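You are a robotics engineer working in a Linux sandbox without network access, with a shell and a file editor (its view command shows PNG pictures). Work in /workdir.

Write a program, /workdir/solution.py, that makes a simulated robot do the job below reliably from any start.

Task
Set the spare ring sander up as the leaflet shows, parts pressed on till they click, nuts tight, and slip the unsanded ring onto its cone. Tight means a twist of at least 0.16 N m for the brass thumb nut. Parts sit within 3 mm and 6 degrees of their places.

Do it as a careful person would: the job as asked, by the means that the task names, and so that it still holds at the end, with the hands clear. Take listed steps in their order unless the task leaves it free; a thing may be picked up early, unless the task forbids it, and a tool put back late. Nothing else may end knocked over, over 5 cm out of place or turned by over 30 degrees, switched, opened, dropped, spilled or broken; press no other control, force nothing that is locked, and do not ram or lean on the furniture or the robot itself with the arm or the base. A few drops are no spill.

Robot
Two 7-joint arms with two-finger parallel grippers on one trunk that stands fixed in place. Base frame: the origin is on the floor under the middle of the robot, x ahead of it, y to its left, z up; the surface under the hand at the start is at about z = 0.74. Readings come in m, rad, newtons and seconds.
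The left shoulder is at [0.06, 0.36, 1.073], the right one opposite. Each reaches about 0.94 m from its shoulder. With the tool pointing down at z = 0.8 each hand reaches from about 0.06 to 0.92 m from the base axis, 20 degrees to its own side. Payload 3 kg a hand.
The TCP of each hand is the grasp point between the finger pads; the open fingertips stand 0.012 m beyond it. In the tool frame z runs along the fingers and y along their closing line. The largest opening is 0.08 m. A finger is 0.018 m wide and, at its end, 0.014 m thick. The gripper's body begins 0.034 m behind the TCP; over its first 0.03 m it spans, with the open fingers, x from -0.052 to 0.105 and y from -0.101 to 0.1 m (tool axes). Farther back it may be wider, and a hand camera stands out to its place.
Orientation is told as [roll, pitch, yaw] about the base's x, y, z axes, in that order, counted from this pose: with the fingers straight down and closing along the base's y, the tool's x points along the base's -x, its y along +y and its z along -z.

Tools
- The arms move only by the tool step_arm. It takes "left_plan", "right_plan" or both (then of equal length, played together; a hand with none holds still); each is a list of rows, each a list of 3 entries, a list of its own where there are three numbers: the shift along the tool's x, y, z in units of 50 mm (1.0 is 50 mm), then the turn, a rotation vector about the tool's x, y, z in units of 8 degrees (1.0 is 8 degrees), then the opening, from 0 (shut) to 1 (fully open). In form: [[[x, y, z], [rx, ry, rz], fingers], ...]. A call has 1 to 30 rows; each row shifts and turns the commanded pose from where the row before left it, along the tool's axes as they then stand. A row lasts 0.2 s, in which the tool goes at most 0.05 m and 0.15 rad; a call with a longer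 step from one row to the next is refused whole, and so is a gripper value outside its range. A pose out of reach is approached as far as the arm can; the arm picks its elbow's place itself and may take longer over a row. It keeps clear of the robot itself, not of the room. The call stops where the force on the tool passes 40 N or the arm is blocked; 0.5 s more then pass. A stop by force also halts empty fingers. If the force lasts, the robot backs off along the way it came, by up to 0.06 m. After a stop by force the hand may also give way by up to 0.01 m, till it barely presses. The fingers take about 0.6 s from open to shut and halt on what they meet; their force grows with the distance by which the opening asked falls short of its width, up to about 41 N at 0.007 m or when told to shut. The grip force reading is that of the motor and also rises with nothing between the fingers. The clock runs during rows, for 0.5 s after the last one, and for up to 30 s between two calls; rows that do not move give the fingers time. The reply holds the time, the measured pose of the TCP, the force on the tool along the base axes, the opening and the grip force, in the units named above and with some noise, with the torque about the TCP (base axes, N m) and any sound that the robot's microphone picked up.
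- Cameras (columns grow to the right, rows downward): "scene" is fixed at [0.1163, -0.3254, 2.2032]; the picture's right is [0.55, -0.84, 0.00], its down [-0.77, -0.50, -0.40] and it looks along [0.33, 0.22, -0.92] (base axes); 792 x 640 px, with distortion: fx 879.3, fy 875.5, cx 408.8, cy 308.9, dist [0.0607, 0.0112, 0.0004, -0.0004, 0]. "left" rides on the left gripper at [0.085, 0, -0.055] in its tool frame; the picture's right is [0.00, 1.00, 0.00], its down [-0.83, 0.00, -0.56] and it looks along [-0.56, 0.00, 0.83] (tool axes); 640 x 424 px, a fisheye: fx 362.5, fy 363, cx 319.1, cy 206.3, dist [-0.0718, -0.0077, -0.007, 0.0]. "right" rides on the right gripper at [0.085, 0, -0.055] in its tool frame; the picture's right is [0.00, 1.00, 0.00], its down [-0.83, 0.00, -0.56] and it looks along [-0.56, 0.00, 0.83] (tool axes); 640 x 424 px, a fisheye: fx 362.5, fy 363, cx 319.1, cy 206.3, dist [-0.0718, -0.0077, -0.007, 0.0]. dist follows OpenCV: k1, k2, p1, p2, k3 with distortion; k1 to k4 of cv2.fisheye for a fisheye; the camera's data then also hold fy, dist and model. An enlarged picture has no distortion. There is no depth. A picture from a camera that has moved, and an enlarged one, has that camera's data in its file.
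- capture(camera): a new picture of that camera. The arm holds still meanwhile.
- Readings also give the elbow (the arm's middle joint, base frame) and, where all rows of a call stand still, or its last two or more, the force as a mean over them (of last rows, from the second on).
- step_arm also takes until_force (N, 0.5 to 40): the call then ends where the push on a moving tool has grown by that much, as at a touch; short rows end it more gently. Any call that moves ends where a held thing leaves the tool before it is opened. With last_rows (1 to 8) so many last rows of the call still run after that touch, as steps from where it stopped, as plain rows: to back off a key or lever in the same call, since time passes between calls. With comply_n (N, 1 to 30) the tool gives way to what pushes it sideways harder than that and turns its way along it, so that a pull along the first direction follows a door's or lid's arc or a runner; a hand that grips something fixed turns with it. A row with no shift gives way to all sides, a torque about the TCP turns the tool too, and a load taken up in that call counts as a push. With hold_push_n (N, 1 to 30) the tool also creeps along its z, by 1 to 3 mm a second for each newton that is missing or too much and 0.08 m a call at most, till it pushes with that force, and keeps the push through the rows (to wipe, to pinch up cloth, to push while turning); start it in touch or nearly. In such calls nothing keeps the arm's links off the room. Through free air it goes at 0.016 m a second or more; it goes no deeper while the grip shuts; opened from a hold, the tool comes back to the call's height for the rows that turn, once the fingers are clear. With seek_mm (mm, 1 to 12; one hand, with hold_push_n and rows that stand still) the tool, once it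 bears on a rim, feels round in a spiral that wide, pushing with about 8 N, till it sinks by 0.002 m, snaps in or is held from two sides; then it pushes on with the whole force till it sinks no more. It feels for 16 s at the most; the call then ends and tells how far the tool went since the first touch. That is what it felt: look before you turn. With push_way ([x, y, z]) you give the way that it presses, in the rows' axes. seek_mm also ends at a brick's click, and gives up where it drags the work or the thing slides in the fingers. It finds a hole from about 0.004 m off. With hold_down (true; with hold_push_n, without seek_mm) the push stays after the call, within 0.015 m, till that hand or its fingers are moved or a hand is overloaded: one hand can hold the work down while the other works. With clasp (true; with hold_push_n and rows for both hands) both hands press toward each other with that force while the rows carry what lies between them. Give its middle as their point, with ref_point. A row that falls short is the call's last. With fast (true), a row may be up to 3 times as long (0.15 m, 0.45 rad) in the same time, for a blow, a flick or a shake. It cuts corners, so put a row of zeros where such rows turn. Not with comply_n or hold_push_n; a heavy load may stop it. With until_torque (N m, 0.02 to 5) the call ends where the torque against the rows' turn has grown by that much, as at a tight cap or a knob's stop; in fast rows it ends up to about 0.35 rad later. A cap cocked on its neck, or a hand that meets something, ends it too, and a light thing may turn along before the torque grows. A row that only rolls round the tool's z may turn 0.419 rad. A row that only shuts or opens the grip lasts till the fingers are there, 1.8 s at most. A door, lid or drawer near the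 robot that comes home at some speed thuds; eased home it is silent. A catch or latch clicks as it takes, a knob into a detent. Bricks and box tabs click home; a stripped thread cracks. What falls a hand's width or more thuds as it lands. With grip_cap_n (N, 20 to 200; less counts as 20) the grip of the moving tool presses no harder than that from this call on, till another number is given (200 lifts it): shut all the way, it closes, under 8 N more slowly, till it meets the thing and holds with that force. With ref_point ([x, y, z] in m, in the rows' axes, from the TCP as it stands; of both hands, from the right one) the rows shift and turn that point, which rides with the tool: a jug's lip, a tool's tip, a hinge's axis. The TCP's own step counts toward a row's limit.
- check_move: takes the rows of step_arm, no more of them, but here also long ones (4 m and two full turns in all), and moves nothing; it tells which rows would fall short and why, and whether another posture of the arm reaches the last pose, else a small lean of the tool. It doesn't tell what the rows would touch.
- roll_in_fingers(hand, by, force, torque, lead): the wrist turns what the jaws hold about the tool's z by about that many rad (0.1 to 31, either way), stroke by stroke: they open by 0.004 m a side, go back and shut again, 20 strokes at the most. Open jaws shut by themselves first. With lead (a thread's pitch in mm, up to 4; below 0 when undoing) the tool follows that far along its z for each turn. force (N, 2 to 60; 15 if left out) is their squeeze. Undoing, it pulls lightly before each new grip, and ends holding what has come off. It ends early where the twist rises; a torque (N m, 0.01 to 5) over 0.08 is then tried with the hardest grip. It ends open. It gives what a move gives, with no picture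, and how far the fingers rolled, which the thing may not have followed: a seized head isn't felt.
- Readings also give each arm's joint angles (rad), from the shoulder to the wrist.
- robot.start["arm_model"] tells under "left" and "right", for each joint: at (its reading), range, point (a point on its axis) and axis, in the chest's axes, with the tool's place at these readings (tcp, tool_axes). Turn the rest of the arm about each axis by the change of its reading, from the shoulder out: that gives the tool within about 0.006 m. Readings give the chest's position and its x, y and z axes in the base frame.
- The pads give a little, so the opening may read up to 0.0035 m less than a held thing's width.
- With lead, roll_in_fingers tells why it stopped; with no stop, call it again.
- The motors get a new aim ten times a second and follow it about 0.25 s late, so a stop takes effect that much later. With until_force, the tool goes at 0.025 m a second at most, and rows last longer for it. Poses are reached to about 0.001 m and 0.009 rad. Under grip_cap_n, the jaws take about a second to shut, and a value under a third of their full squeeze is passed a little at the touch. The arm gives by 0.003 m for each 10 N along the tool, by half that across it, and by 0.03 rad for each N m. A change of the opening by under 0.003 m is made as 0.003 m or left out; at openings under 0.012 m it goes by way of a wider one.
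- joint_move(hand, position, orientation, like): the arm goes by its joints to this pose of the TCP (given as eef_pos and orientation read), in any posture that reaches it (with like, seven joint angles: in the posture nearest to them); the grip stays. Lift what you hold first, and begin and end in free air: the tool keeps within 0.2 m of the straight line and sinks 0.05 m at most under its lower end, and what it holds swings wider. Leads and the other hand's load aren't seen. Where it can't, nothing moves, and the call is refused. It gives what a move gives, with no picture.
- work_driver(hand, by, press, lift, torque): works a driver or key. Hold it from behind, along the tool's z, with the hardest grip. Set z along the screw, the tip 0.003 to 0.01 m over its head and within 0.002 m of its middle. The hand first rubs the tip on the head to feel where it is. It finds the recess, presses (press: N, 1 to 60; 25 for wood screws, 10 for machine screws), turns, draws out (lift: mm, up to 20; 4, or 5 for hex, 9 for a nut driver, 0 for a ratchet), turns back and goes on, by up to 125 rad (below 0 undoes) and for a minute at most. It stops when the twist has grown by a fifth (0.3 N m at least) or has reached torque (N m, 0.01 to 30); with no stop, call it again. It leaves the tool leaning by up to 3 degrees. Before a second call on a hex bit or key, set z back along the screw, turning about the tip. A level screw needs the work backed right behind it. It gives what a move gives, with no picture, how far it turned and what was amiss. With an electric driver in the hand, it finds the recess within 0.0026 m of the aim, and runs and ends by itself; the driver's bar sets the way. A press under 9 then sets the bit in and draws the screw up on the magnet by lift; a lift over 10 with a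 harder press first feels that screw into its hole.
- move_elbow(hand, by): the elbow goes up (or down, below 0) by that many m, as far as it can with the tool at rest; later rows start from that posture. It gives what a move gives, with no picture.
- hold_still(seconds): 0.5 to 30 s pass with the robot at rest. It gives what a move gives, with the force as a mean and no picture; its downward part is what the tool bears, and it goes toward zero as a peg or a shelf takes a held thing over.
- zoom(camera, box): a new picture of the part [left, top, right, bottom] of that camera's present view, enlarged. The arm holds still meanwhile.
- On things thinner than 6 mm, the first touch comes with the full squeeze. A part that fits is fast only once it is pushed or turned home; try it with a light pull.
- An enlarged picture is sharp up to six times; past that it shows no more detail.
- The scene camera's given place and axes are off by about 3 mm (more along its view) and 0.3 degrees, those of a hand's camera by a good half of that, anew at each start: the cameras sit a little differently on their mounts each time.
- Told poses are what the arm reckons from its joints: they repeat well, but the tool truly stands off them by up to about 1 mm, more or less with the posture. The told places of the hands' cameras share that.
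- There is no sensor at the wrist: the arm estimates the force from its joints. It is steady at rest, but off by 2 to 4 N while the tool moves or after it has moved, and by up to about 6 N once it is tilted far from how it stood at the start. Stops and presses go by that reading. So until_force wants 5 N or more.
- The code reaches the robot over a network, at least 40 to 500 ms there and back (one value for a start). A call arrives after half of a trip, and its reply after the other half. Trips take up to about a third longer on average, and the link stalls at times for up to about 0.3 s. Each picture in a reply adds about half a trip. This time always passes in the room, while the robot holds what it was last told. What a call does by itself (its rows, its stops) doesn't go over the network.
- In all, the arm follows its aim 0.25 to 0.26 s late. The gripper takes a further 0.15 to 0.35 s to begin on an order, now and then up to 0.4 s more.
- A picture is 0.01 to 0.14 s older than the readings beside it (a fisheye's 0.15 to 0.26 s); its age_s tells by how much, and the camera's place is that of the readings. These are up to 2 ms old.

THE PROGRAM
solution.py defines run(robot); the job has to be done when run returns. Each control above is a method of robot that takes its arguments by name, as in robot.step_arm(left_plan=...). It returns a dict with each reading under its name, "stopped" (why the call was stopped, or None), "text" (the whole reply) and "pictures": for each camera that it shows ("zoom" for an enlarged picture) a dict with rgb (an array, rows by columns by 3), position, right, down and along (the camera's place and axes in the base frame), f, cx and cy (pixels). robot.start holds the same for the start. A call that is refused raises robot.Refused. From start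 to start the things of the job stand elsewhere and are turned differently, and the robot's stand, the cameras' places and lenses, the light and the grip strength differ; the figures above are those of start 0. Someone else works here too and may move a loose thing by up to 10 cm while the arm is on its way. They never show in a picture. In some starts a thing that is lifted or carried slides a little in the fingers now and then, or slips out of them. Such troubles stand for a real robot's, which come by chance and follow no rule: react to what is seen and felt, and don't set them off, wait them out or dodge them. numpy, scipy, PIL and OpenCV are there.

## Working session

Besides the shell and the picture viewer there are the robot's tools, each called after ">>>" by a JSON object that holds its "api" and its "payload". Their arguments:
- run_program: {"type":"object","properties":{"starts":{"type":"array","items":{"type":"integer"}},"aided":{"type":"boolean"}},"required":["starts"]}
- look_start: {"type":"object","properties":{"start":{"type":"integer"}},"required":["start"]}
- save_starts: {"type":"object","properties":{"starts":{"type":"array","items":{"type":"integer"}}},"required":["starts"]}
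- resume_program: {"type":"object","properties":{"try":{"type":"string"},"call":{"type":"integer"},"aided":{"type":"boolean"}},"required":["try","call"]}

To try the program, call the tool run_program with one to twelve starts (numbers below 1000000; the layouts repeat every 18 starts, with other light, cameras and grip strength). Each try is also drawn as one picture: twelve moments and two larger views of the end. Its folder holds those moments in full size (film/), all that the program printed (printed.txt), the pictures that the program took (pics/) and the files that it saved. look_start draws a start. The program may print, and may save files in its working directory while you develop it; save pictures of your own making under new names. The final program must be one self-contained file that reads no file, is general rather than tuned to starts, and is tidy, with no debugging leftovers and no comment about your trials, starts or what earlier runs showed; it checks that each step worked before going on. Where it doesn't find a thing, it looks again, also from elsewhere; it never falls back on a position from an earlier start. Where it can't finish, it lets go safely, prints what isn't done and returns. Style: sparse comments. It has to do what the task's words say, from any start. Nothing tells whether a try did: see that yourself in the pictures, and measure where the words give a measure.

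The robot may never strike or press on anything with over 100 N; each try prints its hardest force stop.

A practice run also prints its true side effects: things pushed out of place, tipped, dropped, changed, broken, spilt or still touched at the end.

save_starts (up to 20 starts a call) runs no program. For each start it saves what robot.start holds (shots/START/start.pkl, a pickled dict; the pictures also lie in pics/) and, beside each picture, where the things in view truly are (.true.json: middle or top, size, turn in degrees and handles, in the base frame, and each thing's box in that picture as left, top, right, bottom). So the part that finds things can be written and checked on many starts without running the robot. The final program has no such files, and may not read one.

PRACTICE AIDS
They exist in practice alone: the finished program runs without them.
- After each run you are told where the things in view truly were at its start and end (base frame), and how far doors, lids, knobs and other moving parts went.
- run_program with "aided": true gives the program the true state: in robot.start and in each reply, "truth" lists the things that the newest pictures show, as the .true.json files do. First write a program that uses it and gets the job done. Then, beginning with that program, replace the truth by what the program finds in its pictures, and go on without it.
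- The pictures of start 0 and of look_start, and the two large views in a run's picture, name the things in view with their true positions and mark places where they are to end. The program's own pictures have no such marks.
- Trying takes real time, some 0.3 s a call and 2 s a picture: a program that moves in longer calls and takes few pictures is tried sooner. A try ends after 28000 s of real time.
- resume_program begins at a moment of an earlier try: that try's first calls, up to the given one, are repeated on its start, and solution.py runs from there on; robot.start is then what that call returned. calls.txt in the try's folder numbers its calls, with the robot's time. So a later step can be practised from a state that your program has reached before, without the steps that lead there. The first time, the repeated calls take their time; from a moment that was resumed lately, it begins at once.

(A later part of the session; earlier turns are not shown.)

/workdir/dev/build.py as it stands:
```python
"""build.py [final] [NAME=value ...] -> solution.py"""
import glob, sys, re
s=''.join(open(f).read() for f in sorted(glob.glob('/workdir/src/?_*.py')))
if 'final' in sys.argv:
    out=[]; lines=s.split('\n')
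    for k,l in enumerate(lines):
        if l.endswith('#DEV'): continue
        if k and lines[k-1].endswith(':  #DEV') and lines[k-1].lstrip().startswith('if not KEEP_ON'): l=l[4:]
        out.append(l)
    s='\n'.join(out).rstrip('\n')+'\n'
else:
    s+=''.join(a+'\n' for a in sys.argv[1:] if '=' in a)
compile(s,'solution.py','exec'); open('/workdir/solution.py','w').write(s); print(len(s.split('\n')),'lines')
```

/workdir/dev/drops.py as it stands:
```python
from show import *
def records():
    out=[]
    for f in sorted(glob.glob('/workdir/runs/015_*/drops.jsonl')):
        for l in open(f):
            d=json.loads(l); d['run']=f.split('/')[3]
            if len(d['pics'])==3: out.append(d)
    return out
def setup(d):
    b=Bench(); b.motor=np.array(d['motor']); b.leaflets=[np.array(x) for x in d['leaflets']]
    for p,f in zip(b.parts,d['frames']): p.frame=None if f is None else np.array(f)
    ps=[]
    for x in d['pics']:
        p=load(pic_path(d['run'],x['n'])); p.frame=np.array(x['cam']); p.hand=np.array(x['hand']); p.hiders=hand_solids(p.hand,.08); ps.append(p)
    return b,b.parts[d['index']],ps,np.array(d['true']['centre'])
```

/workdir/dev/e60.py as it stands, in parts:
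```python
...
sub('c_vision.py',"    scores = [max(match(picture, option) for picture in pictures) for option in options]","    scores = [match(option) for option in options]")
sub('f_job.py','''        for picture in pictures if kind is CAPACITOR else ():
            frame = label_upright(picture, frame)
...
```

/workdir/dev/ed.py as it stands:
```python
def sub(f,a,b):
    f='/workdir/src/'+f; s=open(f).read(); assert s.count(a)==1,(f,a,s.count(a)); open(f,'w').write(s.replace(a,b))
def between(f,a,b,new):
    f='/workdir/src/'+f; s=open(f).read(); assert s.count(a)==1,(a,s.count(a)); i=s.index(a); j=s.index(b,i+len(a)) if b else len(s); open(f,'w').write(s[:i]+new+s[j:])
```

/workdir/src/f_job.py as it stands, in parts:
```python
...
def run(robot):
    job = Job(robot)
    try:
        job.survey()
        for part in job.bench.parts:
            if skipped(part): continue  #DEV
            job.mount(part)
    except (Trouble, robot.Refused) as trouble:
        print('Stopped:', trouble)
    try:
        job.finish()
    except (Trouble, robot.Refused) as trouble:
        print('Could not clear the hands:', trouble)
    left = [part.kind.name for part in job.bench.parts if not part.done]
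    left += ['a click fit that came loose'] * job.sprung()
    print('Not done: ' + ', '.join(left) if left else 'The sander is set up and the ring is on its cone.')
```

```bash
cd /workdir/runs; grep -l CRASH */log.txt | tr '\n' ' '; for f in $(grep -l CRASH 01[69]*/log.txt 02*/log.txt); do grep -A12 CRASH $f | tail -4 | cut -c1-200; done; cd ../dev; python - <<'E'
from drops import *
import collections
c=collections.defaultdict(list)
for k,d in enumerate(records()): c[d['name']].append(d['true']['tilt'])
for n in ('capacitor','capacitor cover'): print(n,c[n])
E
cat ../src/c_vision.py
```

```text
022_start43/log.txt           ~~~~~~~~~~~~~^^^^^^^^^^^^^^^^^^^^^^^^^^^^^^^^
  File "solution.py", line 1438, in identify
    share, frame = recognise(pictures, kind, np.r_[place[:2], level], bench.solids(part, MOTOR) * (level == bench.level))
                                                                      ~~~~~~~~~~~~~~~~~~~~~~~~~~^~~~~~~~~~~~~~~~~~~~~~~~
capacitor [90, 90, 90, 90, 90, 90, 0, 180, 180, 90]
capacitor cover [0, 0, 0]


# ---------------------------------------------------------------- pictures

CAMERA = pose((0.085, 0, -0.055), np.c_[Y, (-0.8267, 0, -0.5627), (-0.5627, 0, 0.8267)])
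BLUR = 0.15


class Picture:
    def __init__(self, data):
        self.rgb = np.asarray(data['rgb'], np.float32)
        self.told = pose(data['position'], Rotation.from_matrix(
            np.c_[data['right'], data['down'], data['along']]).as_matrix())
        self.focal = np.array([data['f'], data.get('fy', data['f'])])
        self.centre = np.array([data['cx'], data['cy']])
        self.fisheye = data['dist'] if data.get('model') == 'fisheye' else None
        self.frame = self.told
        self.hiders = []

    def project(self, points):
        """Pixels of points given in the camera's axes."""
        flat, depth = points[..., :2], points[..., 2:]
        if self.fisheye is None:
            return flat / np.maximum(depth, 1e-4) * self.focal + self.centre
        angle = np.arctan2(length(flat, axis=-1, keepdims=True), depth)
        angle = np.minimum(angle, 1.2)
        bent = angle * (1 + sum(k * angle ** (2 * i + 2) for i, k in enumerate(self.fisheye)))
        return unit(flat) * bent * self.focal + self.centre

    def pixels(self, points):
        return self.project(apply(inverse(self.frame), points))

    def holds(self, pixels, margin=3):
        return ((pixels > margin) & (pixels < np.array(self.rgb.shape[1::-1]) - 1 - margin)).all(-1)

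    def colours(self, pixels, image=None):
        pixels = pixels.astype(np.float32)
        return cv2.remap(self.rgb if image is None else image, pixels[..., 0], pixels[..., 1],
                         cv2.INTER_LINEAR, borderMode=cv2.BORDER_REPLICATE)

    def likeness(self, colours):
        """How much each pixel looks like a colour, or like one of several, from 0 to 1."""
        light = np.log(cv2.GaussianBlur(self.rgb, (0, 0), 0.8) + 6)
        tints = np.dstack([light.mean(2), light[..., 0] - light[..., 1], light[..., 2] - light[..., 1]])
        warmth = tints[..., 1] - tints[..., 2]
        low, high = np.percentile(warmth, (65, 95))
        wood = np.median(tints[(warmth >= low) & (warmth <= high)], axis=0)
        misses = [(((tints - wood - tint) / spread) ** 2).sum(2) for tint, spread in np.reshape(colours, (-1, 2, 3))]
        return (1 / (1 + np.min(misses, 0) ** 2 / 4)).astype(np.float32)

    def uncovered(self, solids):
        """1 at the pixels that none of the solids covers."""
        free = np.ones(self.rgb.shape[:2], np.float32)
        for shapes, frame in [*solids, *self.hiders]:
            points = apply(inverse(self.frame) @ frame, skin(shapes, 5 * MM))
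            pixels = self.project(points)
            shown = self.holds(pixels, -60) & (points[:, 2] > 0.01)
            for pixel, span in zip(pixels[shown], length(points[shown], axis=1)):
                cv2.circle(free, pixel.astype(int).tolist(), int(1 + 4 * MM * self.focal[0] / span), 0, -1)
        return free


def edge_maps(picture, solids, scale):
    """For eight directions, how plainly an edge runs that way near each pixel of the shrunk picture."""
    def shrunk(image):
        return cv2.resize(image, None, fx=scale, fy=scale, interpolation=cv2.INTER_AREA)

    small = shrunk(np.sqrt(picture.rgb + 8) * 16)
    down, right = np.gradient(cv2.GaussianBlur(small - 0.5 * small.mean(2, keepdims=True), (0, 0), 0.7), axis=(0, 1))
    slopes = np.array([length(down * np.cos(angle) - right * np.sin(angle), axis=2) for angle in np.arange(8) * np.pi / 8])
    slopes = np.maximum(slopes - np.roll(slopes, 4, 0), 0) * (slopes / (slopes.max(0) + 1e-6)) ** 4
    maps = np.array([cv2.GaussianBlur(cv2.dilate(each / (each + 3), np.ones((3, 3))), (0, 0), 1) for each in slopes])
    free = shrunk(picture.uncovered(solids))
    return (maps - maps.mean(0)) * free + 0.1 * (1 - free)


def guesses(pictures, kind, place, solids):
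    """Rough frames of a part within 3 cm of a place on the bench, best first; its edges are tried in every turn."""
    cell = kind.size / 25 + 0.3 * MM
    xs = np.arange(-0.03, 0.03, cell)
    offsets = np.stack(np.meshgrid(xs, xs, np.arange(0, 0.022, 2 * cell)), -1).reshape(-1, 3)
    frames = [kind.standing(axes, place) for axes in kind.postures]
    scores = np.zeros((len(frames), len(offsets)), np.float32) - 3 * offsets[:, 2]
    for picture in pictures:
        middle, eye = frames[0][None, :3, 3], picture.frame[:3, 3]
        scale = min(1, length(middle - eye) / picture.focal[0] / cell * 1.5)
        shifts = np.round((picture.pixels(middle + offsets) - picture.pixels(middle)) * scale).astype(int)
        pad, maps = np.abs(shifts).max(), edge_maps(picture, solids, scale)
        size = np.array(maps.shape[:0:-1])
        maps = np.pad(maps, ((0, 0), (2 * pad, 2 * pad), (2 * pad, 2 * pad)))
        for score, frame in zip(scores, frames):
            points, tangents = shown_edges(kind.shapes, (inverse(frame) @ picture.frame)[:3, 3], kind.size / 6)
            pixels = picture.pixels(apply(frame, points))
            along = picture.pixels(apply(frame, points + 1e-4 * tangents)) - pixels
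            ways = np.round(np.arctan2(along[:, 1], along[:, 0]) * 8 / np.pi).astype(int) % 8
            corners = np.clip(pixels * scale, -pad, size + pad - 1).astype(int) + pad
            met = sum(maps[way, v:v + 2 * pad + 1, u:u + 2 * pad + 1] for way, (u, v) in zip(ways, corners))
            score += met[shifts[:, 1] + pad, shifts[:, 0] + pad] / (len(points) + 25)
    found = []
    for k in np.argsort(-scores.max(1)):
        frame = shifted(frames[k], offsets[scores[k].argmax()])
        points = apply(frame, kind.points)
        lying_so = sum(other[2, :3] @ frame[2, :3] > 0.99 for other in found)
        if len(found) < 8 and lying_so < max(2, 6 // len(kind.rests)) and all(
                distance(kind.shapes, other, points).max() > 2 * cell for other in found):
            found.append(frame)
    return found


def spot(views, half, low, high, yaws, cell=3 * MM):
    """Patches of that half size on the level plane between two corners: (score, place, yaw), best first.
    `views` are (picture, likeness, uncovered)."""
    rim = 12 * MM
    pad = int(length(half + rim) / cell) + 1
    xs, ys = (np.arange(-pad, (high[k] - low[k]) / cell + pad) * cell + low[k] for k in (0, 1))
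    grid = np.stack(np.broadcast_arrays(xs[:, None], ys, low[2]), -1)
    met, seen = np.zeros((2, *grid.shape[:2]), np.float32)
    for picture, likeness, free in views:
        pixels = picture.pixels(grid)
        steep = unit(picture.frame[:3, 3] - grid)[..., 2]
        weight = picture.holds(pixels) * picture.colours(pixels, free) * steep ** 4
        met, seen = met + weight * picture.colours(pixels, likeness), seen + weight
    share = (met / (seen + 0.02)).astype(np.float32)
    around = np.stack(np.meshgrid(*[np.arange(-pad, pad + 1) * cell] * 2, indexing='ij'), -1)
    scores = []
    for yaw in yaws:
        beyond = (np.abs(around @ turn(Z * yaw)[:2, :2]) - half).max(-1)
        inside, outside = beyond < 0, (beyond > cell) & (beyond < rim + cell)
        scores.append(cv2.filter2D(share, -1, inside / inside.sum() - outside / outside.sum())[pad:-pad, pad:-pad])
    best = np.max(scores, axis=0)
    size = 2 * int(max(half) / cell) + 5
    peaks = np.argwhere((best >= cv2.dilate(best, np.ones((size, size)))) & (best > 0.12))
    found = [(best[i, j], grid[i + pad, j + pad], yaws[np.argmax([score[i, j] for score in scores])]) for i, j in peaks]
    return sorted(found, key=lambda each: -each[0])


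def label_upright(picture, frame):
    """The capacitor's frame, turned so that its print stands upright on the -x face; None if no print shows."""
    label = np.zeros((50, 68), np.float32)
    for words, rows in (('8 uF', np.s_[3:23]), ('450 V', np.s_[32:47])):
        drawn = cv2.putText(np.zeros((80, 300), np.uint8), words, (5, 70), cv2.FONT_HERSHEY_SIMPLEX, 2, 255, 5)
        left, top, width, height = cv2.boundingRect(drawn)
        label[rows, 4:64] = cv2.resize(drawn[top:top + height, left:left + width], label[rows, 4:64].shape[::-1],
                                       interpolation=cv2.INTER_AREA)
    face = np.stack(np.broadcast_arrays(-13, np.arange(17, -17, -0.4), np.arange(18, -12, -0.4)[:, None]), -1) * MM

    def strokes(image):
        return cv2.GaussianBlur(image, (0, 0), 1.2) - cv2.GaussianBlur(image, (0, 0), 5)

    def match(frame):
        if unit(picture.frame[:3, 3] - frame[:3, 3] + 13 * MM * frame[:3, 0]) @ frame[:3, 0] > -0.12:
            return 0
        image = picture.colours(picture.pixels(apply(frame, face))).mean(2)
        return cv2.matchTemplate(strokes(image), strokes(label), cv2.TM_CCOEFF_NORMED).max()

    options = [frame @ pose(axes=turn(axis * np.pi)) for axis in (0 * X, X, Y, Z)]
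    scores = [match(option) for option in options]
    log('label', scores); STATE['label'] = scores  #DEV
    return options[np.argmax(scores)] if max(scores) > 0.35 else None


def in_view(points, eye, solids, margin):
    """Which points no solid hides from `eye`, or comes within `margin` of hiding."""
    ways, spans = unit(eye - points), length(eye - points, axis=1)
    gone, clear = np.full(len(points), 0.6 * MM), np.ones(len(points), bool)
    while (going := np.flatnonzero(clear & (gone < np.minimum(spans, 0.25)))).size:
        ahead = points[going] + ways[going] * gone[going, None]
        room = np.full(len(going), 0.03)
        for shapes, frame in solids:
            room = np.minimum(room, distance(shapes, frame, ahead))
        clear[going] = room > np.minimum(margin, 0.1 * gone[going] - 0.2 * MM)
        gone[going] += np.maximum(room + 0.5 * MM, np.minimum(0.4 * gone[going], 2 * MM))
    return clear


def shown_edges(shapes, eye, step):
    points, tangents = (np.vstack(each) for each in zip(*(shape.edges(eye, step) for shape in shapes if shape.seen)))
    keep = in_view(points, eye, [(shapes, np.eye(4))], -0.15 * MM)
    return points[keep], tangents[keep]


class Sight:
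    """A solid in a picture; `place` gives its frame and the camera's from the unknowns of a fit."""

    def __init__(self, picture, shapes, place, hiders=(), step=1.5 * MM):
        self.picture, self.shapes, self.place, self.step = picture, shapes, place, step
        self.hiders = [*hiders, *picture.hiders]

    def edges(self, frame, camera):
        points, tangents = shown_edges(self.shapes, (inverse(frame) @ camera)[:3, 3], self.step)
        keep = self.picture.holds(self.picture.project(apply(inverse(camera) @ frame, points)))
        keep[keep] = in_view(apply(frame, points[keep]), camera[:3, 3], self.hiders, 0.001)
        return points[keep], tangents[keep]

    def measure(self, unknowns, spread):
        """For each edge point: its motion per unknown, and the offsets (m) and strengths of edges near it."""
        def pixels(points, values):
            frame, camera = self.place(values)
            return self.picture.project(apply(inverse(camera) @ frame, points))

        frame, camera = self.place(unknowns)
        points, tangents = self.edges(frame, camera)
        if not len(points):
            return np.zeros((0, len(unknowns))), np.zeros((0, 6)), np.zeros((0, 6)), np.zeros(0)
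        at = pixels(points, unknowns)
        along = unit(pixels(points + 1e-4 * tangents, unknowns) - at)
        normal = along[:, ::-1] * (1, -1)
        pixel = length(apply(frame, points) - camera[:3, 3], axis=1) / self.picture.focal[0]
        motion = np.zeros((len(points), len(unknowns)))
        for k in np.flatnonzero(spread):
            moved = pixels(points, unknowns + 1e-5 * (np.arange(len(unknowns)) == k)) - at
            motion[:, k] = (moved * normal).sum(1) * pixel / 1e-5
        reach = int(np.clip(2.5 * np.median(length(motion * spread, axis=1) / pixel), 12, 200))
        steps = np.arange(-reach, reach + 1)
        strips = sum(self.picture.colours((at + side * along)[:, None] + steps[:, None] * normal[:, None])
                     for side in (-3, -1.5, 0, 1.5, 3)) / 5
        strips = cv2.GaussianBlur(np.sqrt(strips + 8) * 16, (7, 1), 1.0)
        change = (strips[:, 2:] - strips[:, :-2]) / 2
        grey = change.mean(2)
        slope = np.sqrt(grey ** 2 + 3 * ((change - grey[..., None]) ** 2).sum(2))
        before, here, after = slope[:, :-2], slope[:, 1:-1], slope[:, 2:]
        peaks = np.where((here > before) & (here >= after), here ** 2 / (here ** 2 + 4), 0)
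        offsets = steps[2:-2] + 0.5 * (after - before) / np.maximum(2 * here - before - after, 1e-6)
        best = np.argsort(-peaks * (1 - 0.3 * np.abs(steps[2:-2]) / reach), axis=1)[:, :6]
        offsets, peaks = (np.take_along_axis(each, best, 1) for each in (offsets, peaks))
        return motion, np.clip(offsets, -reach, reach) * pixel[:, None], peaks, pixel


def fit(sights, sigma, rounds=3):
    """The unknowns that lay the solids' edges on those of the pictures, and the share of edges met."""
    sigma = np.array(sigma, float)
    stiffness = np.maximum(sigma, 1e-9) ** -2.0
    unknowns, spread = np.zeros(len(sigma)), sigma
    for stage in range(rounds + 1):
        motion, offsets, strengths, pixel = (
            np.concatenate(each) for each in zip(*(sight.measure(unknowns, spread) for sight in sights)))
        if len(motion) < 12:
            return unknowns, 0.0
        wander, fine = np.median(length(motion * spread, axis=1)), np.maximum(0.12 * MM, 1.2 * pixel)

        def best(steps, slack, count, every=1):
            miss = ((steps @ motion[::every].T)[..., None] - offsets[::every]) / slack[::every, None]
            met = (strengths[::every] / (1 + miss.astype(np.float32) ** 2)).max(2).mean(1)
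            return steps[np.argsort(0.004 * (unknowns + steps) ** 2 @ stiffness - met)[:count]]

        steps = np.zeros((1, len(sigma)))
        if stage < rounds:
            trials = RANDOM.normal(size=(1200, len(sigma))) * spread
            steps = np.r_[steps, best(trials, np.maximum(0.2 * wander, pixel), 20, len(motion) // 200 + 1)]
        for loose in np.geomspace(max(1, 0.3 * wander / np.median(fine)), 1, 7):
            miss = offsets - (steps @ motion.T)[..., None]
            trust = strengths / (1 + (miss / (loose * fine[:, None])) ** 2) ** 2
            pick = trust.argmax(2)[..., None]
            miss, trust = (np.take_along_axis(each, pick, 2)[..., 0] for each in (miss, trust))
            weight = trust / (loose * fine) ** 2 * min(1, 40 * len(sights) / len(motion))
            steps += np.linalg.solve(motion.T * weight[:, None] @ motion + np.diag(stiffness),
                                     ((weight * miss) @ motion - (unknowns + steps) * stiffness)[..., None])[..., 0]
        step = best(steps, 1.5 * fine, 1)[0]
        unknowns, spread = unknowns + step, spread * 0.4
    miss = (offsets - (motion @ step)[:, None]) / np.maximum(0.35 * MM, 1.5 * pixel)[:, None]
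    return unknowns, float((strengths * (np.abs(miss) < 1)).max(1).mean())


def locate(pictures, shapes, frame, sigma, about=None, hiders=(), step=1.5 * MM):
    """Fits a solid near `frame`; sigma gives its freedom in mm and degrees along and round the axes of `about`.

    Its size is left a little free, as edges never lie quite where they seem to."""
    about = pose(frame[:3, 3]) if about is None else about
    rest = inverse(about) @ frame
    points = skin(shapes, 0.02)
    middle, half = (points.mean(0), np.ptp(points, axis=0) / 2) if len(points) else (0 * Z, np.ones(3))

    def place(values):
        swell = values[6:] / half
        return about @ nudge(values) @ rest @ pose(-middle * swell, np.diag(1 + swell))

    def sight(picture):
        return Sight(picture, shapes, lambda values: (place(values), picture.frame), hiders, step)

    values, share = fit([sight(picture) for picture in pictures], np.r_[sigma, [BLUR] * 3] * np.repeat([MM, DEG, MM], 3))
    audit(pictures, shapes, about @ nudge(values) @ rest, values, share, sigma)  #DEV
    return about @ nudge(values) @ rest, share


def recognise(pictures, kind, place, solids):
    """The share of edges seen and the frame of the best match for a part near a place on the bench."""
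    loose = kind.size / MM / 12

    def shown(frame):
        points = apply(frame, kind.points[::len(kind.points) // 40 + 1])
        seen = [each.holds(each.pixels(points)) & in_view(points, each.frame[:3, 3], solids + each.hiders, 0) for each in pictures]
        return min(1, np.mean(seen) / 0.6)

    def tried(guess):
        frame, share = locate(pictures, kind.shapes, guess, [1 + loose] * 3 + [5] * 3, hiders=solids)
        return share * shown(frame), frame

    share, frame = max(map(tried, guesses(pictures, kind, place, solids)), key=lambda each: each[0])
    level, lift = kind.lying(frame, place[2]), apply(frame, kind.points)[:, 2].min() - place[2]
    if apart(frame, level)[1] < 8 * DEG and lift < 4 * MM:
        level, level_share = locate(pictures, kind.shapes, level, (loose, loose, 0.6, 0, 0, 2), hiders=solids)
        frame = level if level_share > 0.7 * share else frame
    singly = [locate([each], kind.shapes, frame, [0.7] * 3 + [1] * 3, hiders=solids)[1] for each in pictures]
    return np.mean(singly) * shown(frame), shifted(frame, Z * max(0, place[2] - MM - apply(frame, kind.points)[:, 2].min()))
```

```bash
cd /workdir/dev; export OMP_NUM_THREADS=1 OPENBLAS_NUM_THREADS=1; pkill -f t59.py; python - <<'E'
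from ed import *
sub('f_job.py','''    except (Trouble, robot.Refused) as trouble:
        print('Stopped:', trouble)''','''    except Exception as trouble:
        print('Stopped:', trouble)''')
E
python -c "import tool"; (LOOSE=1 timeout 560 python t11.py 0 1 2 3 4 5 6 7 8 > /tmp/a.txt 2>&1 &  LOOSE=1 timeout 560 python t11.py 9 10 11 12 13 14 15 16 17 > /tmp/b.txt 2>&1; wait); cat /tmp/a.txt /tmp/b.txt | sed -E 's/RAKE[^|]*v[0-9.]+/RAKE/; s/@\[[^]]*\]//g' | cut -c1-260
```

```text
0 17s capacitor: L-112/45>-60/-35(2.1) L-150/-15>-90/-15(1.2) [12s] | cover: L-119/-5>-90/-5(0.1) | nut: L56/-0>0/-0(0.0) | nut: L-61/15>-150/15(0.2) | pan: R-9/-0>90/-0(0.5)
1 10s capacitor: L-157/35>-150/35(2.7) L-150/-25>-90/55(2.0) R-180/15>90/15(0.8) [6s] | cover: R-156/5>90/5(0.7) | nut: L178/30>150/30(1.5) | nut: R2/15>-75/15(0.7) | pan: R124/-0>90/-0(0.0)
2 35s capacitor: RAKE L-5/-5>-30/-5(0.1) L60/45>-90/-35(2.1) L180/-0>-90/-0(0.8) [25s] | cover: L-107/-20>-90/-20(0.4) | nut: RAKE L90/35 -161/-14/-2s41c1v1.0 L-42/-0>0/-0(0.0) [8s] | nut: L91/-0>0/-0(0.0) | pan: R77/-0>90/-0(0.5)
3 19s capacitor: L-86/-30>60/50(2.1) L-30/25>90/25(2.3) [14s] | cover: L-142/-25>-90/-25(1.4) | nut: L173/35>-150/35(1.9) | nut: L8/20>165/20(0.4) | pan: R82/-0>90/-0(0.5)
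4 20s capacitor: L-132/-30>-0/50(2.0) L-90/25>90/25(2.3) [15s] | cover: L-33/-25>-90/-25(2.2) | nut: L-179/35>-150/35(1.6) | nut: L52/20>165/20(0.4) | pan: R-5/-0>90/-0(0.5)
5 7s capacitor: L-154/-0>-0/-0(0.0) L-90/50>180/-30(2.7) L90/5>-90/5(0.0) [5s] | cover: L-120/-0>-90/-0(0.0) | nut: L-167/-0>0/-0(0.0) | nut: L-107/-0>0/-0(0.0) | pan: R-54/-0>90/-0(0.5)
6 23s capacitor: L-3/10>-60/10(0.1) L-150/50>-150/-30(2.8) L-60/20>90/20(1.3) [19s] | cover: L-16/-15>-90/-15(1.5) | nut: L0/10>-150/10(0.1) | nut: L47/5>165/5(0.0) | pan: R77/-0>90/-0(0.5)
7 17s capacitor: L116/50>-120/-30(1.9) L-30/20>90/20(1.2) [15s] | cover: L40/-0>-90/-0(0.0) | nut: L44/-0>0/-0(0.0) | nut: L-28/-0>0/-0(0.3) | pan: R16/-0>90/-0(0.5)
8 53s capacitor: RAKE L-32/-10>180/-10(0.1) L-90/50>-150/-30(1.9) L-60/20>90/20(1.3) [49s] | cover: L-39/-20>-90/-20(0.8) | nut: L-155/-0>0/-0(0.0) | nut: L-15/10>-150/10(0.1) | pan: R24/-0>90/-0(0.5)
9 30s capacitor: L-72/-20>-60/60(4.4) L30/-0>-90/-0(0.0) | cover: L-71/-0>-90/-0(0.0) | nut: L-18/15>-150/15(0.2) | nut: RAKE L-128/-5>-150/-5(1.1) [27s] | pan: R15/-0>90/-0(0.5)
10 47s capacitor: RAKE R166/30>-60/30(1.4) L-150/50>-150/-30(2.9) L120/-15>-90/-15(1.4) [34s] | cover: L41/-10>-90/-10(0.1) | nut: L91/40>-150/40(1.8) [4s] | nut: RAKE L90/35 -33/-36/-26s29c2v1.2 L180/10>165/10(0.2) [7s] | pan: R-7/-0>90/-0(0.5)
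11 22s capacitor: RAKE L-19/-5>180/-5(1.7) L0/50>-150/-30(1.9) L-60/20>90/20(1.1) [20s] | cover: L-5/-0>-90/-0(0.0) | nut: L-15/10>-150/10(0.2) | nut: L-85/-0>0/-0(0.0) | pan: R-19/0>-0/0(0.5)
12 19s capacitor: L-14/-0>-0/-0(0.0) L-90/50>180/-30(2.7) L90/-10>-90/-10(1.3) [8s] | cover: L-89/-10>-90/-10(0.1) | nut: L122/35>-150/35(1.8) [8s] | nut: L-3/10>165/10(0.2) | pan: R-51/-0>90/-0(0.5)
13 26s capacitor: L38/-0>180/-0(0.0) L90/50>-150/-30(1.9) L-60/25>90/25(1.8) [11s] | cover: L-166/20>90/20(2.0) [9s] | nut: L-166/-0>0/-0(0.0) | nut: R155/45>-75/45(2.4) [5s] | pan: R80/-0>90/-0(0.0)
14 23s capacitor: L-118/-0>-150/-0(0.0) L-60/-30>90/50(2.0) L180/5>-90/5(0.1) [5s] | cover: RAKE L-72/-0>-90/-0(0.0) [16s] | nut: L-173/-0>0/-0(0.0) | nut: L-49/15>-150/15(0.2) | pan: R65/-0>90/-0(0.5)
15 30s capacitor: L-105/50>-150/-30(2.9) L-60/20>90/20(1.5) [12s] | cover: L-68/-0>-90/-0(0.0) | nut: L-126/-0>0/-0(0.0) | nut: RAKE L-137/-0>0/-0(0.0) [16s] | pan: R100/-0>90/-0(0.5)
16 12s capacitor: L29/45>-150/-35(2.1) L-60/25>90/25(1.8) [10s] | cover: L45/-10>-90/-10(0.1) | nut: L-11/-0>0/-0(0.0) | nut: L-92/-5>-45/-5(0.0) | pan: R-43/-0>90/-0(0.5)
17 9s capacitor: R157/55>120/-25(3.2) R-150/-0>90/-0(0.0) [6s] | cover: L24/-0>-90/-0(0.5) | nut: L-32/5>-150/5(0.0) | nut: L-150/10>165/10(1.1) | pan: R88/-0>90/-0(0.5)
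```

```bash
cd /workdir; export OMP_NUM_THREADS=1 OPENBLAS_NUM_THREADS=1; rm -rf src_029; cp -r src src_029; python dev/build.py "KEEP_ON=False" "LIMIT=8000"; cd dev; timeout 500 python mock.py 7 | tail -3; df -h /workdir | tail -1
```

```text
1878 lines
7 done [1, 1, 1, 1, 1, 1, 1, 1, 1, 1, 1, 1, 1, 1] sim 929 calls 277 pics 92 cpu 69
/dev/vda        252G  2.0G   80G   3% /
```

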